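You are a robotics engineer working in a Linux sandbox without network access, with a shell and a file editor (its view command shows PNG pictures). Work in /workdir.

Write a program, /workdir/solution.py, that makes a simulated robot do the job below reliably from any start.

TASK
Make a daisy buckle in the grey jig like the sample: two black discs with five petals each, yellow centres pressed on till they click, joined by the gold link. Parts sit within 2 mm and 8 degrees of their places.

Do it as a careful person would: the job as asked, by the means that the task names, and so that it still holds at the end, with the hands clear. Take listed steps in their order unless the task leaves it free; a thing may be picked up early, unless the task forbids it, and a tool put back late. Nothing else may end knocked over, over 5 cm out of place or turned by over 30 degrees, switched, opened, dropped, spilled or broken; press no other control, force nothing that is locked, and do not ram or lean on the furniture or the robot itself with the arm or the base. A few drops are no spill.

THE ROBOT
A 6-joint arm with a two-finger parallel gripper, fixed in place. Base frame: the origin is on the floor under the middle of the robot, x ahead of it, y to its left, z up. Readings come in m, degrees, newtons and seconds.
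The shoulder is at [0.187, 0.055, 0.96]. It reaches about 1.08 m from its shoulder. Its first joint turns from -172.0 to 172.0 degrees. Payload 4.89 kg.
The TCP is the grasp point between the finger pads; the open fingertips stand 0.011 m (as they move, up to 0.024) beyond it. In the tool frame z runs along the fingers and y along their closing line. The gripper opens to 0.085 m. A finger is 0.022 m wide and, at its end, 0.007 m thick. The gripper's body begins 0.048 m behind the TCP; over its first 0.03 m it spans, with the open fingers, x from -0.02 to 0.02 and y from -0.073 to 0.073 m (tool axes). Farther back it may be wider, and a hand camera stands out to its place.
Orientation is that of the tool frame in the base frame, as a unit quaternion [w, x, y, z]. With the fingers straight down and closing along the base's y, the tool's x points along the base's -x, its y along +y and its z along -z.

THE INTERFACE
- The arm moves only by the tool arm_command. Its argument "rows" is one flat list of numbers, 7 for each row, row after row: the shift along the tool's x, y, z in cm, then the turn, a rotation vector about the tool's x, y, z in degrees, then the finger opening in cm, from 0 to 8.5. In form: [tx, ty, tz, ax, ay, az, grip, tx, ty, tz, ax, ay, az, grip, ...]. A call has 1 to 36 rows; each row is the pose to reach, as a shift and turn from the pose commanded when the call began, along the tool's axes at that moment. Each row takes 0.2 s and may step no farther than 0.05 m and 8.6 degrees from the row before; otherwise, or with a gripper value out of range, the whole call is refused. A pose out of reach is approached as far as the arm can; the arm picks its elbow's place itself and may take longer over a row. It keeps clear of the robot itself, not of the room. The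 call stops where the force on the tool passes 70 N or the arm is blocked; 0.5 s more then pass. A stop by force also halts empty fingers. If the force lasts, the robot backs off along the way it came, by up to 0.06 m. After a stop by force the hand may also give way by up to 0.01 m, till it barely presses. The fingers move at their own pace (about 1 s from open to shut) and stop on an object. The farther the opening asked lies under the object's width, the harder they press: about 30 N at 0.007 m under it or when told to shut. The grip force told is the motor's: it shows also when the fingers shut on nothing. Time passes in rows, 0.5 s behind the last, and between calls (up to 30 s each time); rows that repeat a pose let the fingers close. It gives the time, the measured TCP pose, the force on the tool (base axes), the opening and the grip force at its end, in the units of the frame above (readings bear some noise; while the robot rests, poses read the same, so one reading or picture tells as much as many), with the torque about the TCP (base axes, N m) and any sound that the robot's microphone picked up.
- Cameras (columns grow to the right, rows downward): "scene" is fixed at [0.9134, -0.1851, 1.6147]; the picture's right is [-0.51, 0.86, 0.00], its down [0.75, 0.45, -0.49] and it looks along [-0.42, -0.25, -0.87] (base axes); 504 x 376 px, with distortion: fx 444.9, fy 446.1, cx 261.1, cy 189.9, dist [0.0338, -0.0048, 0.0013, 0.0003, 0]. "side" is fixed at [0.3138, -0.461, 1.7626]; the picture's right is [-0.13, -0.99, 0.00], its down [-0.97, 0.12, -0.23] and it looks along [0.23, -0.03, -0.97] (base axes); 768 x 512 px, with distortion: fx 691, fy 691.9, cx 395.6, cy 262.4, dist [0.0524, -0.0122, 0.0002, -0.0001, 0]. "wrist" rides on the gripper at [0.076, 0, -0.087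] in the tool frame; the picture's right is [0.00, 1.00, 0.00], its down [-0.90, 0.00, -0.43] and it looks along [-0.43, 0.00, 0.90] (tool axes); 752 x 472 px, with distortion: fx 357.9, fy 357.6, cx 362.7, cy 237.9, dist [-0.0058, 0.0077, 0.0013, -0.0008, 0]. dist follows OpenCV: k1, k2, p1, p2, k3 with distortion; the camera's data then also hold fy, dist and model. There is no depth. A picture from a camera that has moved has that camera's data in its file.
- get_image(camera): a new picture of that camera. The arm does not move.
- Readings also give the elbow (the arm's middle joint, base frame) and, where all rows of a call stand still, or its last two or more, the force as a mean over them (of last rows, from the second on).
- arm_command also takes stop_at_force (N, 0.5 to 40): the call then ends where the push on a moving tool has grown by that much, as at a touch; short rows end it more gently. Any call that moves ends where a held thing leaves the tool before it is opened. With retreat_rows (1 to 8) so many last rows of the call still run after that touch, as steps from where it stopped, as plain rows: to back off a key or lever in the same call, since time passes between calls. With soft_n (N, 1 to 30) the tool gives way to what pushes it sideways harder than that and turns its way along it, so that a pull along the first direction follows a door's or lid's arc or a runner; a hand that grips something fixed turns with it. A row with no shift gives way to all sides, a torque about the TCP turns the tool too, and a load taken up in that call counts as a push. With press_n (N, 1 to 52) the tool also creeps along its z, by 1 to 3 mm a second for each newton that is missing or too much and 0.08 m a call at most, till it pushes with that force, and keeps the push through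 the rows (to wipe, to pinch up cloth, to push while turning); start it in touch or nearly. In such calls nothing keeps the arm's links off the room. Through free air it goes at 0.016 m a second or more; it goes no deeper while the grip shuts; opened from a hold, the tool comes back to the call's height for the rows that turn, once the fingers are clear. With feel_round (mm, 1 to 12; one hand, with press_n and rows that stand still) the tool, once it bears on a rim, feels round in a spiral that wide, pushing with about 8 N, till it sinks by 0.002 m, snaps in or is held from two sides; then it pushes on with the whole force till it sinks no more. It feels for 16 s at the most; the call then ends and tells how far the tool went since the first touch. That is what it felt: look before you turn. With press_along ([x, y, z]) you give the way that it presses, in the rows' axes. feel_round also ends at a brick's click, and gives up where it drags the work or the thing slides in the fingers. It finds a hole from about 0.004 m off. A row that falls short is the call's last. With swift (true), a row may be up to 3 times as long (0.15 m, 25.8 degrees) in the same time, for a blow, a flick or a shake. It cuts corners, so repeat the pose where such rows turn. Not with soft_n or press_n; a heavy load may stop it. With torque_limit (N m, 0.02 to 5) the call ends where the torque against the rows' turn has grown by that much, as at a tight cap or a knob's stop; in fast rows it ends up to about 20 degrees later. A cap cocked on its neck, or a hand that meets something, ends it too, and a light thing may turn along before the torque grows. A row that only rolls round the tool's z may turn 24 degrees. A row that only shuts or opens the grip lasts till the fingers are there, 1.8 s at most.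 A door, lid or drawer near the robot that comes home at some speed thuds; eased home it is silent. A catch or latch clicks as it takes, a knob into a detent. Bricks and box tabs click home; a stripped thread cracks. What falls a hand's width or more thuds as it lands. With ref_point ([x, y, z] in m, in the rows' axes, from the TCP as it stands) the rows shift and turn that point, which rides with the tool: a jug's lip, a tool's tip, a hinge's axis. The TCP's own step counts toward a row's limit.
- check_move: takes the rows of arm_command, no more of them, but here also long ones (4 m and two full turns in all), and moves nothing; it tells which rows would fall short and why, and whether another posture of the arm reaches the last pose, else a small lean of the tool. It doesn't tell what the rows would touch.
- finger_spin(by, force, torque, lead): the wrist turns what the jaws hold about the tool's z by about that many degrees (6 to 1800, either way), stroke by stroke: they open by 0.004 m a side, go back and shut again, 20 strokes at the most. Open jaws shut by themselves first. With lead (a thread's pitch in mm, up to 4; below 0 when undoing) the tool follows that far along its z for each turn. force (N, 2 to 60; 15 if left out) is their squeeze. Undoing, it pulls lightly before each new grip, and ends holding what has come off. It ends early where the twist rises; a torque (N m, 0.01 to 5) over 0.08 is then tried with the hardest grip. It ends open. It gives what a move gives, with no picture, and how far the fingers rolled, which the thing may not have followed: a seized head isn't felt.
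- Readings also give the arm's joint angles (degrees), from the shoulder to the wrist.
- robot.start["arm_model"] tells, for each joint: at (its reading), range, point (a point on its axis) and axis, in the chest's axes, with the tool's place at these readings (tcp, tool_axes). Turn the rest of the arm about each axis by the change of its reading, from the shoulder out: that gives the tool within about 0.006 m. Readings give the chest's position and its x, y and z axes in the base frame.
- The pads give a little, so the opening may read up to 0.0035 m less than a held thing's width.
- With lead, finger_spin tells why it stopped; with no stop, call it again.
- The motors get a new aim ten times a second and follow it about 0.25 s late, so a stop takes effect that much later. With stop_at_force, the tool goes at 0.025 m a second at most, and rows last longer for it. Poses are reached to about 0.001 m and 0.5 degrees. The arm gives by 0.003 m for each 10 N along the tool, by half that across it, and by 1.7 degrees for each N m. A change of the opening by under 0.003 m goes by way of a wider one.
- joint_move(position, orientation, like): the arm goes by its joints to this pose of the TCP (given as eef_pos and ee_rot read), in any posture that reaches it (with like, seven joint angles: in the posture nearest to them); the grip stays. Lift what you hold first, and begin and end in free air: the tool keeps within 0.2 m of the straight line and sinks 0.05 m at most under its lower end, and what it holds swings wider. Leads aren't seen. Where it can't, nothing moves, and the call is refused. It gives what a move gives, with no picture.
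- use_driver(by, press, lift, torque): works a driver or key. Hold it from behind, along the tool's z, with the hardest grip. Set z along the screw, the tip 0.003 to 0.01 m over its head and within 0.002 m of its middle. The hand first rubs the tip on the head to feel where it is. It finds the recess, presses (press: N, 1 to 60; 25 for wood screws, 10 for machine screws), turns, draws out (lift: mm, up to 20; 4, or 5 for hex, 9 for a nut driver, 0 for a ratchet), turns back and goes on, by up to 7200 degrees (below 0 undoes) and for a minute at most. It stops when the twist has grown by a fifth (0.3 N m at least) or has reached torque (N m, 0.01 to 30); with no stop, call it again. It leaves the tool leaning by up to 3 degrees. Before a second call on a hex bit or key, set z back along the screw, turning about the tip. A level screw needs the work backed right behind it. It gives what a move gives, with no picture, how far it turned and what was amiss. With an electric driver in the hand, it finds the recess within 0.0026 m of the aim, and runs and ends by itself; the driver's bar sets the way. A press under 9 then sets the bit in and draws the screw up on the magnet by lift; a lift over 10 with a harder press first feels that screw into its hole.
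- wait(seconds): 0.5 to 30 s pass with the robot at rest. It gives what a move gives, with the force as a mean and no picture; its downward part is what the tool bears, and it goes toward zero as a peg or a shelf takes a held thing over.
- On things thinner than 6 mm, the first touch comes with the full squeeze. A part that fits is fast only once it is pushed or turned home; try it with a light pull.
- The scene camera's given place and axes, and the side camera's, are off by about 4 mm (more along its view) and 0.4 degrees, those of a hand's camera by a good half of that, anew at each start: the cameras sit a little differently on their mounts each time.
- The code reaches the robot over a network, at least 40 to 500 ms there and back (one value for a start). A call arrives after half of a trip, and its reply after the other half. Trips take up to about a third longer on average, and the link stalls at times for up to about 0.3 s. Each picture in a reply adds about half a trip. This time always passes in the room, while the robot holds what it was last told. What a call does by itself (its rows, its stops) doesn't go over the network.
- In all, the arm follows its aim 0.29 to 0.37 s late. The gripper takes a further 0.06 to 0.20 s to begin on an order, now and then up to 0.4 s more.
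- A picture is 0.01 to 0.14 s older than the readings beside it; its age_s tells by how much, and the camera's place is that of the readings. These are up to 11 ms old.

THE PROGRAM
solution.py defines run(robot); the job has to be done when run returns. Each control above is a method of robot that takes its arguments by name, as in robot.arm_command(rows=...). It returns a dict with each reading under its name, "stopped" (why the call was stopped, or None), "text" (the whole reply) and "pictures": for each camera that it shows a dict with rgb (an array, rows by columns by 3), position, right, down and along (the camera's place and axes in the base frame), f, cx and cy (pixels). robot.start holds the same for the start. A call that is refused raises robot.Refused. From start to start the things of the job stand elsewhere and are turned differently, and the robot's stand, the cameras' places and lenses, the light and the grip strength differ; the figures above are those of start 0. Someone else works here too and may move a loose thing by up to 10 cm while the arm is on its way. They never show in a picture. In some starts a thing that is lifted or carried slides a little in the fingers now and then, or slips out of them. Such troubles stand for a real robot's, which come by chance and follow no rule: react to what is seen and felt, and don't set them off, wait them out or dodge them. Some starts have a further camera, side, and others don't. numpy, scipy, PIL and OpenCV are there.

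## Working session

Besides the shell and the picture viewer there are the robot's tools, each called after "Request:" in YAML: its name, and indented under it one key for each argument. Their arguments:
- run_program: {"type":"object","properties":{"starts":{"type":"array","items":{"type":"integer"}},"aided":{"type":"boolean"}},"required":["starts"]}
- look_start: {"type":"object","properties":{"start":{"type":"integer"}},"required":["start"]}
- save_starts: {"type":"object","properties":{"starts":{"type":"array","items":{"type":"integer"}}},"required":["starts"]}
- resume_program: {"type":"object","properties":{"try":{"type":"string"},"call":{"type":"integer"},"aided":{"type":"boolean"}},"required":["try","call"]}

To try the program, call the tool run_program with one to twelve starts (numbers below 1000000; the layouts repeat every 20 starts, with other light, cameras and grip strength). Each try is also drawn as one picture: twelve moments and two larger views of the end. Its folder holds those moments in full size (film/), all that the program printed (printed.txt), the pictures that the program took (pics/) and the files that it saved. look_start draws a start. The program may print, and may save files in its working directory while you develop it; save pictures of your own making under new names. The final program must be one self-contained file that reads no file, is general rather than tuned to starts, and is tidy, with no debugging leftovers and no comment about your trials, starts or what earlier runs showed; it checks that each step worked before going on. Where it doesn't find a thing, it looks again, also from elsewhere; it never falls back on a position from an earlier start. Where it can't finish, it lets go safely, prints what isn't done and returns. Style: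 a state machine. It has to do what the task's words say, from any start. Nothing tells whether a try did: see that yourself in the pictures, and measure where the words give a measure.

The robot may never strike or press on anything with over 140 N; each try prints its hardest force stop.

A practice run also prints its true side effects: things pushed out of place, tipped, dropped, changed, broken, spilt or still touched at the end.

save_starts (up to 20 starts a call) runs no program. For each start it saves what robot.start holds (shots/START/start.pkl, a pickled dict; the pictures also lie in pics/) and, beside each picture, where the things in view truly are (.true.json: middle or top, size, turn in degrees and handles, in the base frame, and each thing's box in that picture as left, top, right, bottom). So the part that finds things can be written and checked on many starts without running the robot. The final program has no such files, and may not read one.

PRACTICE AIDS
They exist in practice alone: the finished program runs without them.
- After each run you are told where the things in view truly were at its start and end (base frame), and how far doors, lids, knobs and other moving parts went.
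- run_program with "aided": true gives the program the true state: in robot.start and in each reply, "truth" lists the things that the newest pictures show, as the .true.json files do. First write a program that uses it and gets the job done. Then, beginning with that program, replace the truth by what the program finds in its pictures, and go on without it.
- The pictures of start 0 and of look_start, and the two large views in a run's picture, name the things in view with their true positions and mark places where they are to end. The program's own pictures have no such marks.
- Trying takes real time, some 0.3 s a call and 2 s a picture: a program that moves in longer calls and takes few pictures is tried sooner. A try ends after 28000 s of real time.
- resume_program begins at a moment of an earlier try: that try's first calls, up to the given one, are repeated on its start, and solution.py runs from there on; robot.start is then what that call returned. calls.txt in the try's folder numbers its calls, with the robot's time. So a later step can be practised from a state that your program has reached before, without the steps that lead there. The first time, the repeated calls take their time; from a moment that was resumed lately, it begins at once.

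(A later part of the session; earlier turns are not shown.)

Request:
run_program:
  starts: [122,123,128,129,131,133,134,138]

```text
start 122: the program ran to its end; ended at 1082 s after 813 calls; force stops 0; side effects: none; picture: runs/019_start122/film.png
truly, at the start (base frame, m): black buckle disc middle [0.452, -0.667, 0.757], turned 22.0 degrees; white petal middle [0.458, -0.187, 0.758], turned -59.0 degrees; white petal middle [0.425, -0.302, 0.755], turned 131.0 degrees; white petal middle [0.425, -0.416, 0.755], turned 127.0 degrees; white petal middle [0.464, -0.396, 0.759], turned -73.0 degrees; white petal middle [0.519, -0.151, 0.755], turned 77.0 degrees; black buckle disc middle [0.564, -0.661, 0.757], turned -74.0 degrees; white petal middle [0.539, -0.266, 0.761], turned 2.0 degrees; white petal middle [0.539, -0.314, 0.761], turned 13.0 degrees; white petal middle [0.531, -0.375, 0.761], turned -172.0 degrees; white petal middle [0.658, -0.193, 0.755], turned 98.0 degrees; white petal middle [0.591, -0.266, 0.761], turned 4.0 degrees; gold link middle [0.467, -0.449, 0.754], turned 122.0 degrees; yellow daisy centre middle [0.64, -0.292, 0.756], turned -38.0 degrees; yellow daisy centre middle [0.624, -0.365, 0.762], turned 82.0 degrees
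truly, at the end (base frame, m): black buckle disc middle [0.585, -0.547, 0.765], turned 90.0 degrees; white petal middle [0.584, -0.45, 0.769], turned 90.0 degrees; white petal middle [0.568, -0.462, 0.769], turned 161.0 degrees; white petal middle [0.601, -0.558, 0.769], turned -17.0 degrees; white petal middle [0.594, -0.481, 0.769], turned -55.0 degrees; white petal middle [0.601, -0.462, 0.769], turned 17.0 degrees; black buckle disc middle [0.584, -0.473, 0.765], turned -90.0 degrees; white petal middle [0.574, -0.539, 0.769], turned 126.0 degrees; white petal middle [0.568, -0.558, 0.769], turned -161.0 degrees; white petal middle [0.585, -0.57, 0.769], turned -90.0 degrees; white petal middle [0.594, -0.539, 0.769], turned 55.0 degrees; white petal middle [0.574, -0.481, 0.769], turned -126.0 degrees; gold link middle [0.584, -0.51, 0.767], turned 92.0 degrees; yellow daisy centre middle [0.584, -0.467, 0.773], turned -54.0 degrees; yellow daisy centre middle [0.585, -0.553, 0.773], turned 78.0 degrees; dial middle [0.705, -0.695, 0.798], turned to 0.0 degrees (shut 0.0, open 355.0)
truly, parts that move: dial turns from 0 (shut) to 355 (open) degrees: 0 at the start, 0 to 0 on the way, 0 at the end
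0 p:0.96/0.4/0 p:0.97/0.4/0
[110] inspect True centre upright 0.99 [ 39.18 144.78  12.  ] yaw 90 mark 0.0
[110] plan seat lean 0 cost 0.06 w 12.75 22.75 yaw -30.45 to [ 584.4  -552.64  797.2 ] -29.73
[111] pre seen 1.00 d 0.36 shows True centre upright 0.77 [ 39.32 144.46  12.  ] yaw 96 mark 0.0
[111] grip 12.50 want 12.75 err [-0.12 -0.89  0.3 ] [ 0.6  0.3 -0.9]
[112] hand seen 0.50 d [-0.38 -0.25  0.  ] yaw 0.0 w 12.5 centre upright 0.82 [  0.22 -43.38  37.7 ] yaw 89 mark 0.0
[112] feel centre [0 0] from [-0.22 -0.14  7.3 ] to [0.28 0.26 2.2 ] None []
  seats d:0.76/0.7/0 p:0.97/0.2/0 p:0.95/0.6/1 p:0.96/0.4/0 p:0.97/0.4/0 p:0.94/0.4/0 c:0.91/0.3/0
[113] travel at 95
[114] inspect True centre upright 0.99 [ 54.69 217.75   6.  ] yaw -14 mark 0.0
[114] plan seat lean 0 cost 0.18 w 12.75 22.75 yaw 16.28 to [ 584.59 -467.4   797.2 ] -0.74
[115] pre seen 1.00 d 0.81 shows True centre upright 0.82 [ 55.49 217.94   6.  ] yaw -9 mark 0.0
[115] grip 12.90 want 12.75 err [-0.14 -0.35  0.8 ] [-0.2 -0.4  0.8]
[116] hand seen 0.52 d [-1.12 -0.4  -0.01] yaw 0.0 w 12.9 centre upright 0.86 [ 1.15 42.39 37.5 ] yaw -28 mark 0.0
[116] feel centre [0 0] from [-0.59 -0.24  7.  ] to [-0.05 -0.38  1.5 ] None []
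  seats d:0.74/1.1/0 p:0.94/0.4/0 p:0.95/0.4/1 p:0.94/0.3/1 p:0.96/0.3/0 p:0.92/0.2/0 c:0.95/0.2/0
[117] STATE press
[117] press -0.20 [-1.7  2.3 12.3] None ['snap']
  seats d:0.80/0.9/0 p:0.96/0.4/0 p:0.95/0.2/1 p:0.93/0.3/1 p:0.97/0.4/0 p:0.93/0.3/0 c:0.84/0.1/0
[118] STATE press
[118] press -0.20 [-1.3  2.  11.8] None ['snap']
  seats d:0.88/0.1/0 p:0.96/0.3/0 p:0.93/0.5/1 p:0.96/0.3/0 p:0.97/0.3/0 p:0.95/0.5/0 c:0.88/0.1/0
[120] inspect True link upright 0.75 [-117.71   60.66    4.5 ] yaw 123 mark 1.0
[120] plan seat lean 0 cost 0.00 w 12.80 22.80 yaw -56.81 to [ 584.2  -510.24  788.7 ] -88.20
[121] pre seen 1.00 d 0.31 shows True link upright 0.75 [-117.46   60.47    4.5 ] yaw 123 mark 1.0
[121] grip 12.80 want 12.80 err [-0.03  0.24 -0.1 ] [0.8 0.3 0.3]
[122] hand seen 0.61 d [-0.45 -0.1  -0.  ] yaw -0.4 w 12.8 link upright 0.77 [-0.7  -0.73 31.7 ] yaw 92 mark 0.8
[122] feel link [0 0] from [-0.18  0.18 10.2 ] to [-0.39 -0.11  0.4 ] None ['snap']
  seats l:0.88/0.6/0 d:0.74/0.4/1 p:0.96/0.6/1 p:0.96/0.1/0 p:0.95/0.7/1 p:0.95/0.5/0 p:0.93/0.5/0 c:0.96/0.3/0 d:0.76/0.2/1 p:0.96/0.5/0 p:0.93/0.4/0 p:0.95/0.2/0 p:0.95/0.3/0 p:0.95/0.6/0 c:0.86/0.2/0
[125] STATE finish
[125] STATE report
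The buckle is assembled.
END setbacks 5 transfers 22 pictures 125 sounds ['snap']

start 123: the program ran to its end; ended at 801 s after 563 calls; force stops 0; side effects: none; picture: runs/019_start123/film.png
truly, at the start (base frame, m): black buckle disc middle [0.535, -0.545, 0.757], turned -10.0 degrees; white petal middle [0.475, -0.114, 0.755], turned -64.0 degrees; white petal middle [0.537, -0.166, 0.761], turned -7.0 degrees; white petal middle [0.483, -0.256, 0.755], turned -7.0 degrees; white petal middle [0.471, -0.316, 0.755], turned -21.0 degrees; white petal middle [0.589, -0.118, 0.761], turned 7.0 degrees; black buckle disc middle [0.632, -0.575, 0.757], turned -74.0 degrees; white petal middle [0.589, -0.166, 0.761], turned 2.0 degrees; white petal middle [0.589, -0.214, 0.761], turned 13.0 degrees; white petal middle [0.565, -0.311, 0.755], turned -14.0 degrees; white petal middle [0.567, -0.034, 0.755], turned -143.0 degrees; white petal middle [0.701, -0.175, 0.755], turned -84.0 degrees; gold link middle [0.554, -0.348, 0.754], turned -54.0 degrees; yellow daisy centre middle [0.627, -0.213, 0.762], turned -40.0 degrees; yellow daisy centre middle [0.608, -0.289, 0.762], turned 134.0 degrees; petal tile middle [0.59, -0.19, 0.753], turned -88.0 degrees
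truly, at the end (base frame, m): black buckle disc middle [0.636, -0.448, 0.765], turned 90.0 degrees; white petal middle [0.646, -0.44, 0.769], turned 53.0 degrees; white petal middle [0.626, -0.439, 0.769], turned 126.0 degrees; white petal middle [0.636, -0.47, 0.769], turned -90.0 degrees; white petal middle [0.645, -0.381, 0.769], turned -57.0 degrees; white petal middle [0.626, -0.381, 0.769], turned -127.0 degrees; black buckle disc middle [0.635, -0.373, 0.765], turned -91.0 degrees; white petal middle [0.619, -0.458, 0.769], turned -162.0 degrees; white petal middle [0.619, -0.362, 0.769], turned 160.0 degrees; white petal middle [0.652, -0.362, 0.769], turned 15.0 degrees; white petal middle [0.652, -0.458, 0.769], turned -18.0 degrees; white petal middle [0.636, -0.351, 0.769], turned 89.0 degrees; gold link middle [0.635, -0.411, 0.767], turned -85.0 degrees; yellow daisy centre middle [0.636, -0.453, 0.773], turned -44.0 degrees; yellow daisy centre middle [0.635, -0.367, 0.773], turned 147.0 degrees; rinse glass middle [0.788, -0.49, 0.796], turned 90.0 degrees
truly, parts that move: dial turns from 0 (shut) to 355 (open) degrees: 0 at the start, 0 to 0 on the way, 0 at the end
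 shows True centre upright 0.91 [ -7.59 196.9   12.  ] yaw -86 mark 0.0
[75] grip 12.30 want 12.75 err [-0.73 -0.48 -0.1 ] [-0.1 -0.3  0.7]
[76] hand seen 0.48 d [-0.13  0.14  0.  ] yaw 0.0 w 12.3 centre upright 0.87 [  0.85 -43.33  37.3 ] yaw -89 mark 0.0
[76] feel centre [0 0] from [-0.1 -0.2  7.1] to [ 0.1 -0.1  1.5] None []
  seats d:0.89/0.8/1 p:0.96/0.8/1 p:0.94/0.2/0 p:0.96/0.7/1 p:0.96/0.1/1 p:0.96/0.5/1 c:0.97/0.1/0
[78] inspect True centre upright 0.93 [-26.92 120.79  12.  ] yaw -75 mark 0.0
[78] plan seat lean 0 cost 0.00 w 12.75 22.75 yaw -14.55 to [ 635.64 -367.45  797.2 ] -1.16
[79] pre seen 1.00 d 0.37 shows True centre upright 0.82 [-26.55 120.75  12.  ] yaw -66 mark 0.0
[79] grip 12.80 want 12.75 err [-0.25  0.96  0.5 ] [0.2 0.2 0.5]
[80] hand seen 0.52 d [-0.88 -0.14  0.  ] yaw 0.0 w 12.8 centre upright 0.89 [ 0.73 42.23 36.9 ] yaw -59 mark 0.0
[80] feel centre [0 0] from [-0.06  0.05  6.6 ] to [ 0.36 -0.01  1.5 ] None []
  seats d:0.88/0.6/1 p:0.94/0.5/0 p:0.94/0.6/1 p:0.95/0.3/2 p:0.94/0.1/0 p:0.92/0.5/0 c:0.92/0.4/0
[81] stray petal upright 0.45 [38.2 35.4  5. ] yaw 100 mark -0.9
[82] inspect True petal side 0.41 [36.64 34.07 16.04] yaw 90 mark 0.0
[82] STATE press
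[82] press -0.10 [-2.2  1.9 12.8] None ['snap']
  seats d:0.90/0.6/1 p:0.97/0.6/0 p:0.95/0.6/1 p:0.94/0.2/2 p:0.95/0.0/0 p:0.96/0.6/0 c:0.93/0.2/0
[83] stray petal upright 0.38 [38.16 29.5   5.  ] yaw 100 mark -1.0
[84] inspect False petal side 0.41 [36.51 37.03 16.04] yaw -90 mark 0.0
[84] STATE press
[84] press -0.20 [-1.5  1.3 13. ] None ['snap']
  seats d:0.85/0.9/0 p:0.97/0.8/1 p:0.94/0.2/0 p:0.95/0.7/0 p:0.97/0.1/1 p:0.96/0.5/1 c:0.95/0.3/0
[86] inspect True link upright 0.77 [-80.84  61.44   4.5 ] yaw 126 mark 1.0
[86] plan seat lean 0 cost 0.00 w 12.80 22.80 yaw -54.07 to [ 635.69 -410.29  788.7 ] -84.79
[87] pre seen 1.00 d 0.24 shows True link upright 0.81 [-80.83  61.68   4.5 ] yaw 126 mark 1.0
[87] grip 12.90 want 12.80 err [-0.13  0.4   0.3 ] [ 0.1 -0.3 -0.2]
[88] hand seen 0.62 d [-0.09  0.21 -0.  ] yaw -0.1 w 12.9 link upright 0.79 [ 0.75 -0.35 31.6 ] yaw 95 mark 1.0
[88] feel link [0 0] from [-0.4   1.06  9.8 ] to [-0.81  0.9   0.2 ] 1 ['snap']
  seats l:0.91/0.8/0 d:0.73/0.5/2 p:0.96/0.6/0 p:0.96/0.6/1 p:0.92/0.4/1 p:0.96/0.2/0 p:0.97/0.8/1 c:0.92/0.4/0 d:0.71/0.8/1 p:0.96/0.8/1 p:0.93/0.3/0 p:0.96/0.6/1 p:0.97/0.1/1 p:0.97/0.4/1 c:0.92/0.2/0
[91] STATE finish
[91] STATE report
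The buckle is assembled.
END setbacks 0 transfers 18 pictures 91 sounds ['snap']

start 128: the program ran to its end; ended at 933 s after 568 calls; force stops 0; side effects: none; picture: runs/019_start128/film.png
truly, at the start (base frame, m): black buckle disc middle [0.521, -0.691, 0.757], turned -67.0 degrees; white petal middle [0.625, -0.121, 0.755], turned 0.0 degrees; white petal middle [0.482, -0.276, 0.755], turned 150.0 degrees; white petal middle [0.532, -0.365, 0.761], turned 10.0 degrees; white petal middle [0.459, -0.368, 0.755], turned -119.0 degrees; white petal middle [0.535, -0.211, 0.755], turned 142.0 degrees; black buckle disc middle [0.618, -0.718, 0.757], turned -77.0 degrees; white petal middle [0.584, -0.317, 0.761], turned 2.0 degrees; white petal middle [0.569, -0.368, 0.761], turned 113.0 degrees; white petal middle [0.584, -0.413, 0.761], turned 11.0 degrees; white petal middle [0.604, -0.162, 0.755], turned -50.0 degrees; white petal middle [0.626, -0.309, 0.761], turned -166.0 degrees; gold link middle [0.522, -0.563, 0.754], turned -12.0 degrees; yellow daisy centre middle [0.607, -0.364, 0.762], turned 60.0 degrees; yellow daisy centre middle [0.634, -0.461, 0.756], turned 77.0 degrees; petal tile middle [0.585, -0.34, 0.753], turned -88.0 degrees
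truly, at the end (base frame, m): black buckle disc middle [0.635, -0.598, 0.765], turned 89.0 degrees; white petal middle [0.651, -0.609, 0.769], turned -18.0 degrees; white petal middle [0.652, -0.511, 0.769], turned 18.0 degrees; white petal middle [0.625, -0.589, 0.769], turned 124.0 degrees; white petal middle [0.626, -0.531, 0.769], turned -125.0 degrees; white petal middle [0.62, -0.511, 0.769], turned 161.0 degrees; black buckle disc middle [0.636, -0.522, 0.765], turned -90.0 degrees; white petal middle [0.646, -0.59, 0.769], turned 53.0 degrees; white petal middle [0.636, -0.5, 0.769], turned 89.0 degrees; white petal middle [0.635, -0.621, 0.769], turned -91.0 degrees; white petal middle [0.646, -0.53, 0.769], turned -54.0 degrees; white petal middle [0.619, -0.609, 0.769], turned -163.0 degrees; gold link middle [0.636, -0.561, 0.767], turned -90.0 degrees; yellow daisy centre middle [0.635, -0.603, 0.773], turned 61.0 degrees; yellow daisy centre middle [0.636, -0.517, 0.773], turned -14.0 degrees; dial middle [0.755, -0.745, 0.798], turned to 0.0 degrees (shut 0.0, open 355.0)
truly, parts that move: dial turns from 0 (shut) to 355 (open) degrees: 0 at the start, 0 to 0 on the way, 0 at the end
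-0.59 -0.77] 12.40
[89] inspect True centre side 0.82 [  8.75 420.52   6.38] yaw -179 mark 0.0
[93] again centre side 0.82 [  8.75 420.52   6.38] yaw -179 mark 0.0
[93] again centre side 0.82 [  8.75 420.52   6.38] yaw -179 mark 0.0
[93] again centre side 0.82 [  8.75 420.52   6.38] yaw -179 mark 0.1
[93] again centre side 0.82 [  8.75 420.52   6.38] yaw -179 mark 0.0
[93] plan roll lean 0 cost 1.75 w 12.75 22.75 yaw -88.81 to [ 643.22 -149.6   772.26] -90.00
[94] pre seen 1.00 d 0.82 shows True centre side 0.77 [  8.68 421.34   6.38] yaw -180 mark 0.0
[94] grip 12.40 want 12.75 err [ 0.08 -0.35  0.2 ] [-1.  -0.1  0.4]
[94] STATE set_down
[94] travel at 95
[94] down 1 [ 0.31 -0.27 -0.03] 12.40
[95] inspect True centre upright 0.96 [  9.41 418.71   6.  ] yaw -31 mark 0.0
[95] plan seat lean 0 cost 0.00 w 12.75 22.75 yaw -0.56 to [ 635.66 -516.53  797.2 ] 0.68
[96] pre seen 1.00 d 0.20 shows True centre upright 0.84 [  9.61 418.72   6.  ] yaw -32 mark 0.0
[96] grip 12.00 want 12.75 err [-0.33  0.55  0.  ] [ 0.7  0.7 -0.1]
[97] hand seen 0.48 d [-0.34  0.28  0.  ] yaw 0.0 w 12.0 centre upright 0.91 [ 1.01 43.6  37.5 ] yaw -27 mark 0.0
[97] feel centre [0 0] from [0.21 0.1  7.3 ] to [0.29 0.26 2.4 ] None []
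  seats d:0.83/0.5/1 p:0.97/0.1/2 p:0.94/0.7/0 p:0.97/0.6/2 p:0.96/0.3/1 p:0.93/0.2/0 c:0.96/0.5/0
[98] STATE press
[98] press -0.20 [-1.2  1.9 11.8] None ['snap']
  seats d:0.82/0.5/1 p:0.96/0.2/2 p:0.95/0.8/0 p:0.95/0.6/3 p:0.97/0.4/1 p:0.94/0.2/1 c:0.95/0.3/0
[99] STATE press
[99] press -0.30 [-2.1  1.2 11.5] None ['snap']
  seats d:0.88/0.6/1 p:0.97/0.5/1 p:0.94/0.7/0 p:0.95/0.2/0 p:0.95/0.5/0 p:0.95/0.5/1 c:0.89/0.1/0
[101] inspect True link upright 0.78 [-112.89   -2.88    4.5 ] yaw -12 mark 1.0
[101] plan seat lean 0 cost 0.00 w 12.80 22.80 yaw -12.16 to [ 636.03 -560.06  788.7 ] -89.86
[102] pre seen 1.00 d 0.30 shows True link upright 0.77 [-112.71   -2.63    4.5 ] yaw -12 mark 1.0
[102] grip 13.30 want 12.80 err [0.17 0.24 0.5 ] [0.4 0.  0.8]
[103] hand seen 0.62 d [-0.25 -0.07  0.  ] yaw 0.0 w 12.6 link upright 0.84 [ 1.04 -0.66 32.  ] yaw -90 mark 0.6
[103] feel link [0 0] from [ 0.16  0.23 10.1 ] to [0.09 0.1  0.  ] 1 ['snap']
  seats l:0.94/0.2/0 d:0.82/0.3/1 p:0.97/0.3/2 p:0.95/0.8/1 p:0.96/0.7/3 p:0.97/0.3/1 p:0.95/0.1/0 c:0.96/0.2/0 d:0.81/0.7/1 p:0.98/0.5/1 p:0.94/0.6/0 p:0.96/0.2/0 p:0.96/0.5/1 p:0.94/0.5/1 c:0.86/0.1/0
[106] STATE finish
[106] STATE report
The buckle is assembled.
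END setbacks 1 transfers 22 pictures 106 sounds ['snap']

start 129: the program ran to its end; ended at 874 s after 504 calls; force stops 0; side effects: none; picture: runs/019_start129/film.png
truly, at the start (base frame, m): black buckle disc middle [0.625, -0.725, 0.757], turned 125.0 degrees; white petal middle [0.672, -0.235, 0.759], turned 33.0 degrees; white petal middle [0.594, -0.435, 0.755], turned 136.0 degrees; white petal middle [0.566, -0.392, 0.755], turned -110.0 degrees; white petal middle [0.602, -0.563, 0.755], turned 64.0 degrees; white petal middle [0.689, -0.268, 0.761], turned 7.0 degrees; black buckle disc middle [0.733, -0.717, 0.757], turned -58.0 degrees; white petal middle [0.689, -0.316, 0.761], turned 2.0 degrees; white petal middle [0.718, -0.353, 0.761], turned -159.0 degrees; white petal middle [0.663, -0.477, 0.755], turned 0.0 degrees; white petal middle [0.797, -0.298, 0.755], turned -153.0 degrees; white petal middle [0.741, -0.316, 0.761], turned 4.0 degrees; gold link middle [0.648, -0.571, 0.754], turned 144.0 degrees; yellow daisy centre middle [0.803, -0.362, 0.756], turned 46.0 degrees; yellow daisy centre middle [0.827, -0.546, 0.756], turned 112.0 degrees
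truly, at the end (base frame, m): black buckle disc middle [0.736, -0.598, 0.765], turned 90.0 degrees; white petal middle [0.745, -0.589, 0.769], turned 53.0 degrees; white petal middle [0.72, -0.512, 0.769], turned 161.0 degrees; white petal middle [0.751, -0.609, 0.769], turned -18.0 degrees; white petal middle [0.736, -0.5, 0.769], turned 90.0 degrees; white petal middle [0.726, -0.531, 0.769], turned -126.0 degrees; black buckle disc middle [0.736, -0.523, 0.765], turned -90.0 degrees; white petal middle [0.726, -0.59, 0.769], turned 125.0 degrees; white petal middle [0.719, -0.609, 0.769], turned -161.0 degrees; white petal middle [0.752, -0.511, 0.769], turned 18.0 degrees; white petal middle [0.746, -0.531, 0.769], turned -54.0 degrees; white petal middle [0.735, -0.62, 0.769], turned -91.0 degrees; gold link middle [0.736, -0.56, 0.767], turned 89.0 degrees; yellow daisy centre middle [0.736, -0.603, 0.773], turned 44.0 degrees; yellow daisy centre middle [0.736, -0.517, 0.773], turned 42.0 degrees; dial middle [0.855, -0.745, 0.798], turned to 0.0 degrees (shut 0.0, open 355.0)
truly, parts that move: dial turns from 0 (shut) to 355 (open) degrees: 0 at the start, 0 to 0 on the way, 0 at the end
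132 mark 0.0
[68] grip 12.90 want 12.75 err [-0.44  0.2   0.1 ] [-0.6  0.2 -0.7]
[69] hand seen 0.54 d [ 0.26  0.72 -0.  ] yaw 0.0 w 12.9 centre upright 0.83 [ 0.83 43.43 37.2 ] yaw -155 mark 0.0
[69] feel centre [0 0] from [-0.21 -0.    6.8 ] to [0.01 0.1  1.7 ] None []
  seats d:0.75/1.4/0 p:0.96/0.2/0 p:0.97/0.5/1 p:0.95/0.2/1 p:0.90/0.5/2 p:0.97/0.3/1 c:0.88/0.2/0
[70] stray petal upright 0.51 [-11.41   5.84  16.  ] yaw 100 mark -1.0
[71] inspect False petal side 0.50 [ 3.88  8.76 16.04] yaw -174 mark 0.0
[71] STATE press
[71] press -0.30 [-0.9  2.3 12.2] None ['snap']
  seats d:0.80/1.0/0 p:0.96/0.1/0 p:0.95/0.5/1 p:0.96/0.3/2 p:0.93/0.5/1 p:0.98/0.3/1 c:0.86/0.1/0
[72] stray petal upright 0.51 [-12.56  -6.24  16.  ] yaw -120 mark -1.0
[73] inspect False petal side 0.56 [-1.9  -8.17 16.04] yaw 0 mark 0.0
[74] inspect True centre upright 0.98 [ 68.3  197.38   6.  ] yaw 180 mark 0.0
[74] plan seat lean 0 cost 1.38 w 12.75 22.75 yaw -0.47 to [ 734.86 -602.75  797.2 ] -1.64
[74] travel at 95
[75] pre seen 1.00 d 0.39 shows True centre upright 0.88 [ 68.53 197.7    6.  ] yaw -177 mark 0.0
[75] grip 12.50 want 12.75 err [-0.99  0.97  0.1 ] [-0.2  0.4  1.5]
[75] travel at 130
[76] hand seen 0.50 d [-0.32  0.16 -0.  ] yaw 0.0 w 12.5 centre upright 0.88 [  0.74 -42.57  37.5 ] yaw 178 mark 0.0
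[76] feel centre [0 0] from [-0.29  0.06  6.9 ] to [-0.31  0.91  1.7 ] None ['snap']
  seats d:0.82/1.0/1 p:0.96/0.2/0 p:0.95/0.3/2 p:0.95/0.3/1 p:0.96/0.1/0 p:0.96/0.5/0 c:0.95/0.1/0
[77] STATE press
[77] press -0.20 [-1.8  1.6 11.7] None ['snap']
  seats d:0.85/0.9/1 p:0.95/0.2/1 p:0.96/0.3/1 p:0.95/0.2/1 p:0.97/0.1/0 p:0.95/0.5/0 c:0.89/0.0/0
[79] inspect True link upright 0.71 [-87.01 -10.94   4.5 ] yaw 144 mark 1.0
[79] plan seat lean 0 cost 0.00 w 12.80 22.80 yaw 143.92 to [ 735.71 -560.33  788.7 ] 89.43
[80] pre seen 1.00 d 0.56 shows True link upright 0.89 [-87.48 -11.24   4.5 ] yaw 144 mark 1.0
[80] grip 12.70 want 12.80 err [-0.29 -0.5   0.1 ] [ 0.3 -0.6  0.1]
[81] hand seen 0.61 d [0.14 0.26 0.  ] yaw 0.2 w 12.7 link upright 0.78 [ 0.78 -0.92 31.7 ] yaw 90 mark 1.0
[81] feel link [0 0] from [ 0.26 -0.12  9.7 ] to [ 0.16 -0.12  0.2 ] None ['snap']
  seats l:0.90/0.8/0 d:0.69/1.1/1 p:0.96/0.1/0 p:0.95/0.3/1 p:0.96/0.3/2 p:0.94/0.4/1 p:0.98/0.2/1 c:0.88/0.1/0 d:0.79/1.2/0 p:0.96/0.4/1 p:0.95/0.3/1 p:0.98/0.2/0 p:0.96/0.3/0 p:0.93/0.5/0 c:0.91/0.0/0
[84] STATE finish
[84] STATE report
The buckle is assembled.
END setbacks 0 transfers 18 pictures 84 sounds ['snap']

start 131: the program ran to its end; ended at 865 s after 646 calls; force stops 0; side effects: none; picture: runs/019_start131/film.png
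truly, at the start (base frame, m): black buckle disc middle [0.552, -0.623, 0.757], turned 92.0 degrees; white petal middle [0.477, -0.217, 0.755], turned -47.0 degrees; white petal middle [0.567, -0.197, 0.761], turned 49.0 degrees; white petal middle [0.542, -0.245, 0.761], turned -57.0 degrees; white petal middle [0.514, -0.32, 0.759], turned 16.0 degrees; white petal middle [0.529, -0.059, 0.755], turned 150.0 degrees; black buckle disc middle [0.637, -0.63, 0.757], turned -70.0 degrees; white petal middle [0.6, -0.22, 0.761], turned 1.0 degrees; white petal middle [0.599, -0.268, 0.761], turned 12.0 degrees; white petal middle [0.598, -0.316, 0.761], turned 10.0 degrees; white petal middle [0.691, -0.212, 0.755], turned -91.0 degrees; white petal middle [0.652, -0.22, 0.761], turned 3.0 degrees; gold link middle [0.515, -0.426, 0.754], turned -22.0 degrees; yellow daisy centre middle [0.652, -0.298, 0.762], turned 146.0 degrees; yellow daisy centre middle [0.684, -0.352, 0.756], turned 6.0 degrees; petal tile middle [0.601, -0.244, 0.753], turned -89.0 degrees
truly, at the end (base frame, m): black buckle disc middle [0.636, -0.497, 0.765], turned 90.0 degrees; white petal middle [0.651, -0.412, 0.769], turned 17.0 degrees; white petal middle [0.645, -0.489, 0.769], turned 55.0 degrees; white petal middle [0.645, -0.431, 0.769], turned -54.0 degrees; white petal middle [0.635, -0.4, 0.769], turned 91.0 degrees; white petal middle [0.619, -0.412, 0.769], turned 160.0 degrees; black buckle disc middle [0.635, -0.422, 0.765], turned -90.0 degrees; white petal middle [0.625, -0.431, 0.769], turned -124.0 degrees; white petal middle [0.635, -0.519, 0.769], turned -90.0 degrees; white petal middle [0.62, -0.508, 0.769], turned -163.0 degrees; white petal middle [0.652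, -0.508, 0.769], turned -16.0 degrees; white petal middle [0.625, -0.489, 0.769], turned 128.0 degrees; gold link middle [0.635, -0.459, 0.767], turned -95.0 degrees; yellow daisy centre middle [0.636, -0.503, 0.773], turned 145.0 degrees; yellow daisy centre middle [0.635, -0.417, 0.773], turned -175.0 degrees; rinse glass middle [0.788, -0.54, 0.796], turned 90.0 degrees
truly, parts that move: dial turns from 0 (shut) to 355 (open) degrees: 0 at the start, 0 to 0 on the way, 0 at the end
aw -31 mark 0.0
[98] again centre side 0.78 [  7.64 391.59   6.38] yaw -31 mark 0.0
[98] again centre side 0.78 [  7.64 391.59   6.38] yaw -31 mark 1.0
[98] again centre side 0.78 [  7.64 391.59   6.38] yaw -31 mark 0.0
[98] plan roll lean 0 cost 1.75 w 12.75 22.75 yaw 59.09 to [643.18 -81.8  772.26] -90.00
[99] pre seen 1.00 d 0.51 shows True centre side 0.70 [  7.33 391.18   6.38] yaw -30 mark 0.0
[99] grip 13.10 want 12.75 err [-0.13  0.88 -0.2 ] [0.1 0.4 0.4]
[99] STATE set_down
[99] travel at 95
[99] down 1 [-0.22 -0.18  0.45] 13.10
[100] inspect True centre upright 0.91 [  6.99 386.36   6.  ] yaw -56 mark 0.0
[100] plan seat lean 0 cost 0.00 w 12.75 22.75 yaw 3.64 to [ 635.24 -417.53  797.2 ] 0.95
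[101] pre seen 1.00 d 0.50 shows True centre upright 0.85 [  7.42 386.62   6.  ] yaw -55 mark 0.0
[101] grip 12.80 want 12.75 err [0.03 0.1  0.5 ] [ 0.  -0.2  0.4]
[102] hand seen 0.52 d [-0.37 -0.08 -0.  ] yaw 0.0 w 12.8 centre upright 0.93 [ 0.15 41.85 36.9 ] yaw -56 mark 0.0
[102] feel centre [0 0] from [-0.72  0.31  6.6 ] to [-0.5  0.3  1.6] None []
  seats d:0.93/0.5/1 p:0.95/0.3/1 p:0.97/0.6/2 p:0.95/0.2/2 p:0.97/0.8/1 p:0.93/0.6/0 c:0.89/0.2/0
[103] stray petal upright 0.43 [38.23 32.39  5.  ] yaw 100 mark -0.6
[104] inspect False petal side 0.43 [36.66 40.53 16.04] yaw -91 mark 0.0
[104] STATE press
[104] press -0.40 [-1.4  2.8 13.8] None ['snap']
  seats d:0.93/0.7/1 p:0.97/0.4/1 p:0.97/0.6/2 p:0.95/0.1/2 p:0.96/0.8/1 p:0.94/0.6/1 c:0.90/0.2/0
[105] STATE press
[105] press -0.30 [-1.8  2.2 12.3] None ['snap']
  seats d:0.92/0.3/1 p:0.96/0.5/1 p:0.96/0.3/1 p:0.97/0.3/1 p:0.96/0.7/0 p:0.96/0.1/0 c:0.90/0.1/0
[107] inspect True link upright 0.75 [-120.22   33.62    4.5 ] yaw -23 mark 1.0
[107] plan seat lean 0 cost 0.00 w 12.80 22.80 yaw 157.33 to [ 635.3  -460.36  788.7 ] 85.61
[108] pre seen 1.00 d 0.29 shows True link upright 0.82 [-120.29   33.34    4.5 ] yaw -23 mark 1.0
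[108] grip 12.70 want 12.80 err [-1.16  0.44  0.  ] [-0.5 -0.2  0. ]
[109] hand seen 0.62 d [-0.28  0.09  0.  ] yaw 0.6 w 12.7 link upright 0.75 [-0.08 -0.25 31.4 ] yaw -94 mark 1.0
[109] feel link [0 0] from [-1.28  0.06  9.7 ] to [-0.78  0.1   0.4 ] 1 ['snap']
  seats l:0.93/0.9/0 d:0.81/0.3/1 p:0.97/0.3/1 p:0.96/0.6/2 p:0.96/0.2/2 p:0.97/0.8/1 p:0.94/0.6/1 c:0.92/0.1/0 d:0.82/0.5/2 p:0.97/0.6/1 p:0.95/0.4/2 p:0.96/0.2/1 p:0.96/0.8/0 p:0.96/0.1/1 c:0.91/0.1/0
[112] STATE finish
[112] STATE report
The buckle is assembled.
END setbacks 3 transfers 21 pictures 112 sounds ['snap']

start 133: the program ran to its end; ended at 1046 s after 693 calls; force stops 0; side effects: none; picture: runs/019_start133/film.png
truly, at the start (base frame, m): black buckle disc middle [0.602, -0.569, 0.757], turned 95.0 degrees; white petal middle [0.535, -0.106, 0.755], turned -106.0 degrees; white petal middle [0.587, -0.166, 0.761], turned -7.0 degrees; white petal middle [0.587, -0.214, 0.761], turned 10.0 degrees; white petal middle [0.579, -0.338, 0.755], turned 115.0 degrees; white petal middle [0.667, -0.021, 0.755], turned 77.0 degrees; black buckle disc middle [0.687, -0.58, 0.757], turned -70.0 degrees; white petal middle [0.626, -0.138, 0.761], turned 122.0 degrees; white petal middle [0.639, -0.214, 0.761], turned 13.0 degrees; white petal middle [0.639, -0.262, 0.761], turned 11.0 degrees; white petal middle [0.702, -0.076, 0.755], turned -170.0 degrees; white petal middle [0.754, -0.153, 0.755], turned -4.0 degrees; gold link middle [0.583, -0.393, 0.754], turned 79.0 degrees; yellow daisy centre middle [0.692, -0.214, 0.762], turned 90.0 degrees; yellow daisy centre middle [0.658, -0.3, 0.756], turned 48.0 degrees; gift box lid middle [0.815, 0.075, 0.756], turned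 76.0 degrees
truly, at the end (base frame, m): black buckle disc middle [0.685, -0.447, 0.765], turned 90.0 degrees; white petal middle [0.765, -0.496, 0.755], turned -69.0 degrees; white petal middle [0.675, -0.379, 0.769], turned -126.0 degrees; white petal middle [0.669, -0.361, 0.769], turned 160.0 degrees; white petal middle [0.695, -0.439, 0.769], turned 55.0 degrees; white petal middle [0.702, -0.361, 0.769], turned 16.0 degrees; black buckle disc middle [0.686, -0.372, 0.765], turned -90.0 degrees; white petal middle [0.685, -0.349, 0.769], turned 89.0 degrees; white petal middle [0.674, -0.439, 0.769], turned 126.0 degrees; white petal middle [0.685, -0.469, 0.769], turned -90.0 degrees; white petal middle [0.696, -0.38, 0.769], turned -55.0 degrees; white petal middle [0.701, -0.457, 0.769], turned -13.0 degrees; gold link middle [0.583, -0.393, 0.754], turned 79.0 degrees; yellow daisy centre middle [0.692, -0.214, 0.762], turned 90.0 degrees; yellow daisy centre middle [0.658, -0.3, 0.756], turned 48.0 degrees; rinse glass middle [0.838, -0.49, 0.796], turned 90.0 degrees
truly, parts that move: dial turns from 0 (shut) to 355 (open) degrees: 0 at the start, 0 to 0 on the way, 0 at the end
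7 mark 1.0
[90] grip 18.60 want 17.86 err [0.12 0.31 0.4 ] [-0.6 -0.2 -1.1]
[90] STATE set_down
[90] travel at 95
Setback: the petal is not between the fingers
[90] STATE recover
[90] STATE survey
[90] travel at 95
[97] loose [('c', 0.84, 6, 195), ('c', 0.82, -27, 110), ('l', 0.42, -101, 18)]
[97] travel at 130
  seats d:0.77/0.7/0 p:0.97/0.4/1 p:0.97/0.6/2 p:0.96/0.4/2 p:0.97/0.3/1 p:0.97/0.6/1 d:0.88/0.1/1 p:0.97/0.7/2 p:0.97/0.6/6 p:0.96/1.0/2 p:0.97/0.3/2
[99] STATE survey
[106] loose [('c', 0.85, 6, 195), ('c', 0.82, -27, 110), ('c', 0.58, -101, 24)]
[106] travel at 130
  seats d:0.77/0.6/0 p:0.97/0.4/1 p:0.96/0.6/2 p:0.96/0.4/2 p:0.97/0.3/1 p:0.98/0.5/0 d:0.86/0.4/1 p:0.98/0.7/1 p:0.97/0.6/6 p:0.96/1.0/2 p:0.96/0.2/1
[108] STATE survey
[115] loose [('c', 0.84, 8, 196), ('c', 0.83, -27, 111), ('p', 0.51, -37, 40), ('l', 0.44, -103, 15), ('c', 0.35, 139, -165)]
  seats d:0.77/0.6/0 p:0.97/0.5/1 p:0.97/0.5/2 p:0.97/0.4/2 p:0.97/0.4/1 p:0.97/0.4/1 d:0.88/0.3/1 p:0.96/0.7/2 p:0.97/0.6/6 p:0.97/1.0/2 p:0.97/0.3/1
[117] STATE survey
[124] loose [('c', 0.84, 7, 196), ('c', 0.82, -27, 111), ('l', 0.46, -101, 15)]
  seats d:0.77/0.7/0 p:0.97/0.5/1 p:0.96/0.5/2 p:0.97/0.5/2 p:0.97/0.4/1 p:0.97/0.4/0 d:0.87/0.5/1 p:0.96/0.6/1 p:0.97/0.6/6 p:0.96/1.0/2 p:0.97/0.2/1
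[126] STATE survey
[133] loose [('c', 0.84, 7, 195), ('c', 0.82, -27, 110), ('c', 0.61, -101, 24)]
[133] travel at 130
  seats d:0.77/0.7/0 p:0.96/0.4/1 p:0.97/0.6/2 p:0.97/0.4/2 p:0.97/0.3/1 p:0.97/0.6/1 d:0.85/0.2/1 p:0.97/0.6/2 p:0.97/0.6/6 p:0.97/1.0/2 p:0.96/0.2/1
[135] STATE survey
[142] loose [('c', 0.85, 7, 196), ('c', 0.82, -27, 111), ('c', 0.6, -101, 24)]
[142] travel at 130
  seats d:0.77/0.8/0 p:0.96/0.4/2 p:0.96/0.6/2 p:0.97/0.4/2 p:0.97/0.3/1 p:0.97/0.5/1 d:0.90/0.4/1 p:0.97/0.7/1 p:0.97/0.6/6 p:0.97/1.0/2 p:0.96/0.3/1
[144] STATE survey
[151] loose [('c', 0.84, 8, 197), ('c', 0.84, -27, 111), ('p', 0.51, -37, 41), ('p', 0.47, -32, -79), ('l', 0.44, -103, 15)]
  seats d:0.76/0.6/0 p:0.97/0.5/1 p:0.97/0.5/2 p:0.97/0.5/2 p:0.96/0.4/1 p:0.96/0.4/0 d:0.86/0.6/1 p:0.97/0.6/2 p:0.97/0.6/5 p:0.96/1.0/2 p:0.97/0.2/1
[153] STATE survey
[160] loose [('c', 0.84, 7, 196), ('c', 0.82, -27, 110), ('l', 0.45, -102, 15)]
  seats d:0.77/0.6/0 p:0.97/0.4/1 p:0.97/0.5/2 p:0.97/0.4/2 p:0.97/0.3/1 p:0.96/0.5/0 d:0.81/0.4/0 p:0.97/0.4/1 p:0.96/0.4/5 p:0.97/0.7/1 p:0.96/0.1/1
[162] STATE finish
[162] STATE report
Not done: 1 x petal, 2 x centre, 1 x link
END setbacks 4 transfers 18 pictures 162 sounds ['thud']

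start 134: the program ran to its end; ended at 825 s after 566 calls; force stops 0; side effects: none; picture: runs/019_start134/film.png
truly, at the start (base frame, m): black buckle disc middle [0.633, -0.523, 0.757], turned -91.0 degrees; white petal middle [0.657, -0.029, 0.755], turned -51.0 degrees; white petal middle [0.569, -0.143, 0.755], turned 140.0 degrees; white petal middle [0.592, -0.306, 0.755], turned 177.0 degrees; white petal middle [0.597, -0.28, 0.755], turned 98.0 degrees; white petal middle [0.714, -0.112, 0.761], turned 121.0 degrees; black buckle disc middle [0.737, -0.585, 0.757], turned -83.0 degrees; white petal middle [0.689, -0.166, 0.761], turned 2.0 degrees; white petal middle [0.674, -0.243, 0.761], turned -57.0 degrees; white petal middle [0.711, -0.296, 0.758], turned 52.0 degrees; white petal middle [0.718, -0.023, 0.755], turned -71.0 degrees; white petal middle [0.764, -0.165, 0.761], turned 90.0 degrees; gold link middle [0.585, -0.407, 0.754], turned 105.0 degrees; yellow daisy centre middle [0.751, -0.208, 0.762], turned 144.0 degrees; yellow daisy centre middle [0.766, -0.263, 0.762], turned -172.0 degrees; petal tile middle [0.69, -0.19, 0.753], turned -88.0 degrees
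truly, at the end (base frame, m): black buckle disc middle [0.735, -0.447, 0.765], turned 91.0 degrees; white petal middle [0.751, -0.457, 0.769], turned -17.0 degrees; white petal middle [0.751, -0.362, 0.769], turned 17.0 degrees; white petal middle [0.725, -0.38, 0.769], turned -125.0 degrees; white petal middle [0.735, -0.469, 0.769], turned -88.0 degrees; white petal middle [0.725, -0.439, 0.769], turned 127.0 degrees; black buckle disc middle [0.735, -0.372, 0.765], turned -90.0 degrees; white petal middle [0.735, -0.35, 0.769], turned 90.0 degrees; white petal middle [0.719, -0.458, 0.769], turned -161.0 degrees; white petal middle [0.745, -0.439, 0.769], turned 56.0 degrees; white petal middle [0.745, -0.381, 0.769], turned -54.0 degrees; white petal middle [0.718, -0.361, 0.769], turned 160.0 degrees; gold link middle [0.734, -0.41, 0.767], turned 92.0 degrees; yellow daisy centre middle [0.735, -0.453, 0.773], turned 118.0 degrees; yellow daisy centre middle [0.735, -0.367, 0.773], turned -140.0 degrees; dial middle [0.855, -0.595, 0.798], turned to 0.0 degrees (shut 0.0, open 355.0)
truly, parts that move: dial turns from 0 (shut) to 355 (open) degrees: 0 at the start, 0 to 0 on the way, 0 at the end
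/0.1/0
[89] inspect True link upright 0.79 [-149.98    2.92    4.5 ] yaw 105 mark 1.0
[89] plan seat lean 0 cost 0.00 w 12.80 22.80 yaw -75.00 to [ 734.73 -409.58  788.7 ] -88.03
[90] pre seen 1.00 d 0.32 shows True link upright 0.80 [-149.67    2.84    4.5 ] yaw 105 mark 1.0
[90] grip 13.10 want 12.80 err [0.4  0.01 0.4 ] [-0.7  0.7  0.3]
[91] hand seen 0.64 d [ 1.03  0.3  -0.  ] yaw -0.3 w 12.9 link upright 0.71 [-0.75  0.73 31.2 ] yaw 92 mark -0.4
[91] feel link [0 0] from [-0.25  0.58  9.7 ] to [-0.35  0.48  2.1 ] 1 ['snap']
[91] feel link [0.8 0. ] from [ 0.63 -0.15  9.8 ] to [0.94 0.14 2.  ] 1 ['snap']
[91] feel link [-0.8  0. ] from [-0.44  0.68  9.4 ] to [-0.38 -0.42  2.1 ] 1 ['snap']
[91] feel link [0.  0.8] from [0.16 0.86 9.8 ] to [0.46 0.85 2.1 ] 1 ['snap']
[91] feel link [-0.  -0.8] from [ 1.01 -0.77  9.6 ] to [ 0.81 -0.86  1.9 ] 1 ['snap']
[91] feel link [0.9 0.9] from [0.36 0.76 9.5 ] to [0.57 0.95 2.  ] 1 ['snap']
[91] feel link [-0.9 -0.9] from [-0.99 -0.7   9.4 ] to [-0.9 -0.9  7.6] 1 ['snap']
[91] feel link [-0.9  0.9] from [-1.12  1.21  9.7 ] to [-0.44  0.78  7.4 ] 1 ['snap']
[91] feel link [ 0.9 -0.9] from [ 1.01 -0.87  9.4 ] to [ 0.7 -0.9  8.3] 1 ['snap']
[91] feel link [1.7 0. ] from [ 1.83 -0.1   9.1 ] to [ 1.73 -0.19  8.9 ] 1 ['snap']
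[91] feel link [-1.7  0. ] from [-1.43  0.05 10.  ] to [-1.34 -0.26  8.9 ] 1 ['snap']
[91] feel link [0.  1.7] from [0.71 2.14 9.6 ] to [0.61 2.15 9.3 ] 1 ['snap']
[91] feel link [-0.  -1.7] from [ 0.18 -1.48  9.2 ] to [ 0.09 -1.37  8.9 ] 1 ['snap']
Setback: the link does not go into its place
[91] STATE recover
[91] STATE set_down
[91] down 1 [-0.25  0.17  1.78] 12.90
[92] inspect True link upright 0.77 [-136.58   40.32    4.5 ] yaw 151 mark 1.0
[92] plan seat lean 7 cost 2.56 w 12.80 22.80 yaw 150.61 to [ 734.63 -406.66  789.86] 91.97
[93] pre seen 1.00 d 0.32 shows True link upright 0.81 [-136.88   40.2     4.5 ] yaw 150 mark 0.1
[93] grip 12.80 want 12.80 err [-0.04 -0.02 -0.36] [ 0.6  1.  -0.1]
[94] hand seen 0.62 d [-0.42 -0.12 -0.05] yaw 0.4 w 12.8 link upright 0.71 [-0.25  0.53 31.3 ] yaw 92 mark 0.2
[94] feel link [0 0] from [-1.04  0.25  9.6 ] to [-0.82  0.74  0.3 ] 1 ['snap']
  seats l:0.88/0.2/0 d:0.87/0.2/1 p:0.97/0.5/1 p:0.97/0.5/1 p:0.96/0.5/1 p:0.95/0.3/1 p:0.97/0.3/1 c:0.79/0.0/0 d:0.88/0.3/2 p:0.97/0.4/1 p:0.96/0.3/1 p:0.97/0.3/0 p:0.97/0.1/1 p:0.98/0.3/0 c:0.85/0.1/0
[97] STATE finish
[97] STATE report
The buckle is assembled.
END setbacks 2 transfers 19 pictures 97 sounds ['snap']

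start 138: the program ran to its end; ended at 1157 s after 754 calls; force stops 0; side effects: none; picture: runs/019_start138/film.png
truly, at the start (base frame, m): black buckle disc middle [0.424, -0.533, 0.757], turned 9.0 degrees; white petal middle [0.381, -0.12, 0.755], turned -31.0 degrees; white petal middle [0.376, -0.236, 0.755], turned -166.0 degrees; white petal middle [0.431, -0.224, 0.761], turned 13.0 degrees; white petal middle [0.434, -0.272, 0.761], turned 21.0 degrees; white petal middle [0.587, -0.039, 0.755], turned -171.0 degrees; black buckle disc middle [0.524, -0.567, 0.757], turned -63.0 degrees; white petal middle [0.49, -0.185, 0.761], turned 140.0 degrees; white petal middle [0.483, -0.221, 0.761], turned 16.0 degrees; white petal middle [0.492, -0.294, 0.761], turned -160.0 degrees; white petal middle [0.545, -0.046, 0.755], turned -11.0 degrees; white petal middle [0.571, -0.156, 0.755], turned 94.0 degrees; gold link middle [0.44, -0.397, 0.754], turned -122.0 degrees; yellow daisy centre middle [0.608, -0.204, 0.756], turned 179.0 degrees; yellow daisy centre middle [0.611, -0.236, 0.756], turned -109.0 degrees; petal tile middle [0.483, -0.197, 0.753], turned -85.0 degrees
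truly, at the end (base frame, m): black buckle disc middle [0.535, -0.448, 0.765], turned 89.0 degrees; white petal middle [0.526, -0.44, 0.769], turned 127.0 degrees; white petal middle [0.551, -0.459, 0.769], turned -19.0 degrees; white petal middle [0.525, -0.38, 0.769], turned -127.0 degrees; white petal middle [0.519, -0.458, 0.769], turned -162.0 degrees; white petal middle [0.544, -0.38, 0.769], turned -54.0 degrees; black buckle disc middle [0.535, -0.372, 0.765], turned -90.0 degrees; white petal middle [0.518, -0.361, 0.769], turned 162.0 degrees; white petal middle [0.535, -0.47, 0.769], turned -90.0 degrees; white petal middle [0.545, -0.44, 0.769], turned 53.0 degrees; white petal middle [0.551, -0.361, 0.769], turned 18.0 degrees; white petal middle [0.534, -0.349, 0.769], turned 89.0 degrees; gold link middle [0.536, -0.41, 0.767], turned -87.0 degrees; yellow daisy centre middle [0.535, -0.453, 0.773], turned -178.0 degrees; yellow daisy centre middle [0.535, -0.366, 0.773], turned -48.0 degrees; dial middle [0.655, -0.595, 0.798], turned to 0.0 degrees (shut 0.0, open 355.0)
truly, parts that move: dial turns from 0 (shut) to 355 (open) degrees: 0 at the start, 0 to 0 on the way, 0 at the end
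00 d 0.66 shows True centre upright 0.83 [ 73.47 206.26   6.  ] yaw 121 mark 0.0
[126] grip 12.70 want 12.75 err [-0.05  0.16 -0.2 ] [-0.3 -1.   1. ]
[126] travel at 130
[127] hand seen 0.52 d [-0.29 -0.05  0.  ] yaw 0.0 w 12.7 centre upright 0.80 [  0.27 -43.42  37.5 ] yaw 117 mark 0.0
[127] feel centre [0 0] from [-0.07  0.55  7.1 ] to [-0.07  0.55  1.7 ] None ['thud']
  seats d:0.91/0.4/1 p:0.89/0.2/0 p:0.92/0.2/1 p:0.96/0.5/1 p:0.97/0.0/2 p:0.96/0.2/0 c:0.89/0.4/0
[128] travel at 95
[129] inspect True centre upright 0.98 [ 75.85 173.93   6.  ] yaw -150 mark 0.0
[129] plan seat lean 0 cost 3.50 w 12.75 22.75 yaw -89.75 to [ 535.06 -366.57  797.2 ] -29.95
[129] travel at 130
[130] pre seen 1.00 d 0.52 shows True centre upright 0.89 [ 75.84 173.4    6.  ] yaw -143 mark 0.0
[130] grip 12.70 want 12.75 err [ 0.57 -0.19  0.4 ] [-0.2  0.5 -0.5]
[130] travel at 130
[131] hand seen 0.52 d [-0.6  -0.26  0.  ] yaw 0.0 w 12.7 centre upright 0.83 [ 0.34 43.31 37.2 ] yaw -92 mark 0.0
[131] feel centre [0 0] from [0.01 0.21 6.9 ] to [-0.09  0.21  1.7 ] None ['thud']
  seats d:0.83/0.5/0 p:0.95/0.8/1 p:0.93/0.3/1 p:0.96/0.5/1 p:0.92/0.5/0 p:0.94/0.3/2 c:0.90/0.2/0
[132] STATE press
[132] press 0.20 [-0.5 -0.7  2.8] stopped in row 15: the force on the tool changed by as much as was asked; the commanded pose now lies on the row's line, as far along as the tool got ['snap']
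  seats d:0.87/0.4/0 p:0.96/0.8/2 p:0.96/0.3/1 p:0.97/0.5/0 p:0.93/0.4/0 p:0.96/0.4/2 c:0.91/0.1/0
[133] STATE press
[133] press -0.40 [-2.   2.9 14.1] None ['snap']
  seats d:0.88/0.8/1 p:0.92/0.2/1 p:0.97/0.1/1 p:0.94/0.6/1 p:0.97/0.0/2 p:0.95/0.1/0 c:0.88/0.2/0
[135] inspect True link upright 0.72 [-95.35  13.21   4.5 ] yaw -122 mark 1.0
[135] plan seat lean 0 cost 0.00 w 12.80 22.80 yaw -122.26 to [ 535.65 -410.2   788.7 ] -86.62
[136] pre seen 1.00 d 0.38 shows True link upright 0.74 [-95.7   13.06   4.5 ] yaw -121 mark 1.0
[136] grip 12.80 want 12.80 err [ 0.86 -0.37  0.1 ] [0.4 0.3 0.4]
[137] hand seen 0.61 d [-0.73 -0.12 -0.  ] yaw 0.2 w 12.8 link upright 0.80 [ 0.58 -0.89 31.2 ] yaw -86 mark 1.0
[137] feel link [0 0] from [-0.03  0.11 10.1 ] to [ 0.06 -0.1   0.4 ] 1 ['snap']
  seats l:0.87/0.4/0 d:0.83/0.3/1 p:0.96/0.7/3 p:0.95/0.5/0 p:0.97/0.6/1 p:0.95/0.7/0 p:0.97/0.1/2 c:0.89/0.1/0 d:0.82/0.4/1 p:0.92/0.4/0 p:0.97/0.1/0 p:0.97/0.5/1 p:0.97/0.1/3 p:0.96/0.2/0 c:0.81/0.2/0
[140] STATE finish
[140] STATE report
The buckle is assembled.
END setbacks 4 transfers 25 pictures 140 sounds ['snap']
```

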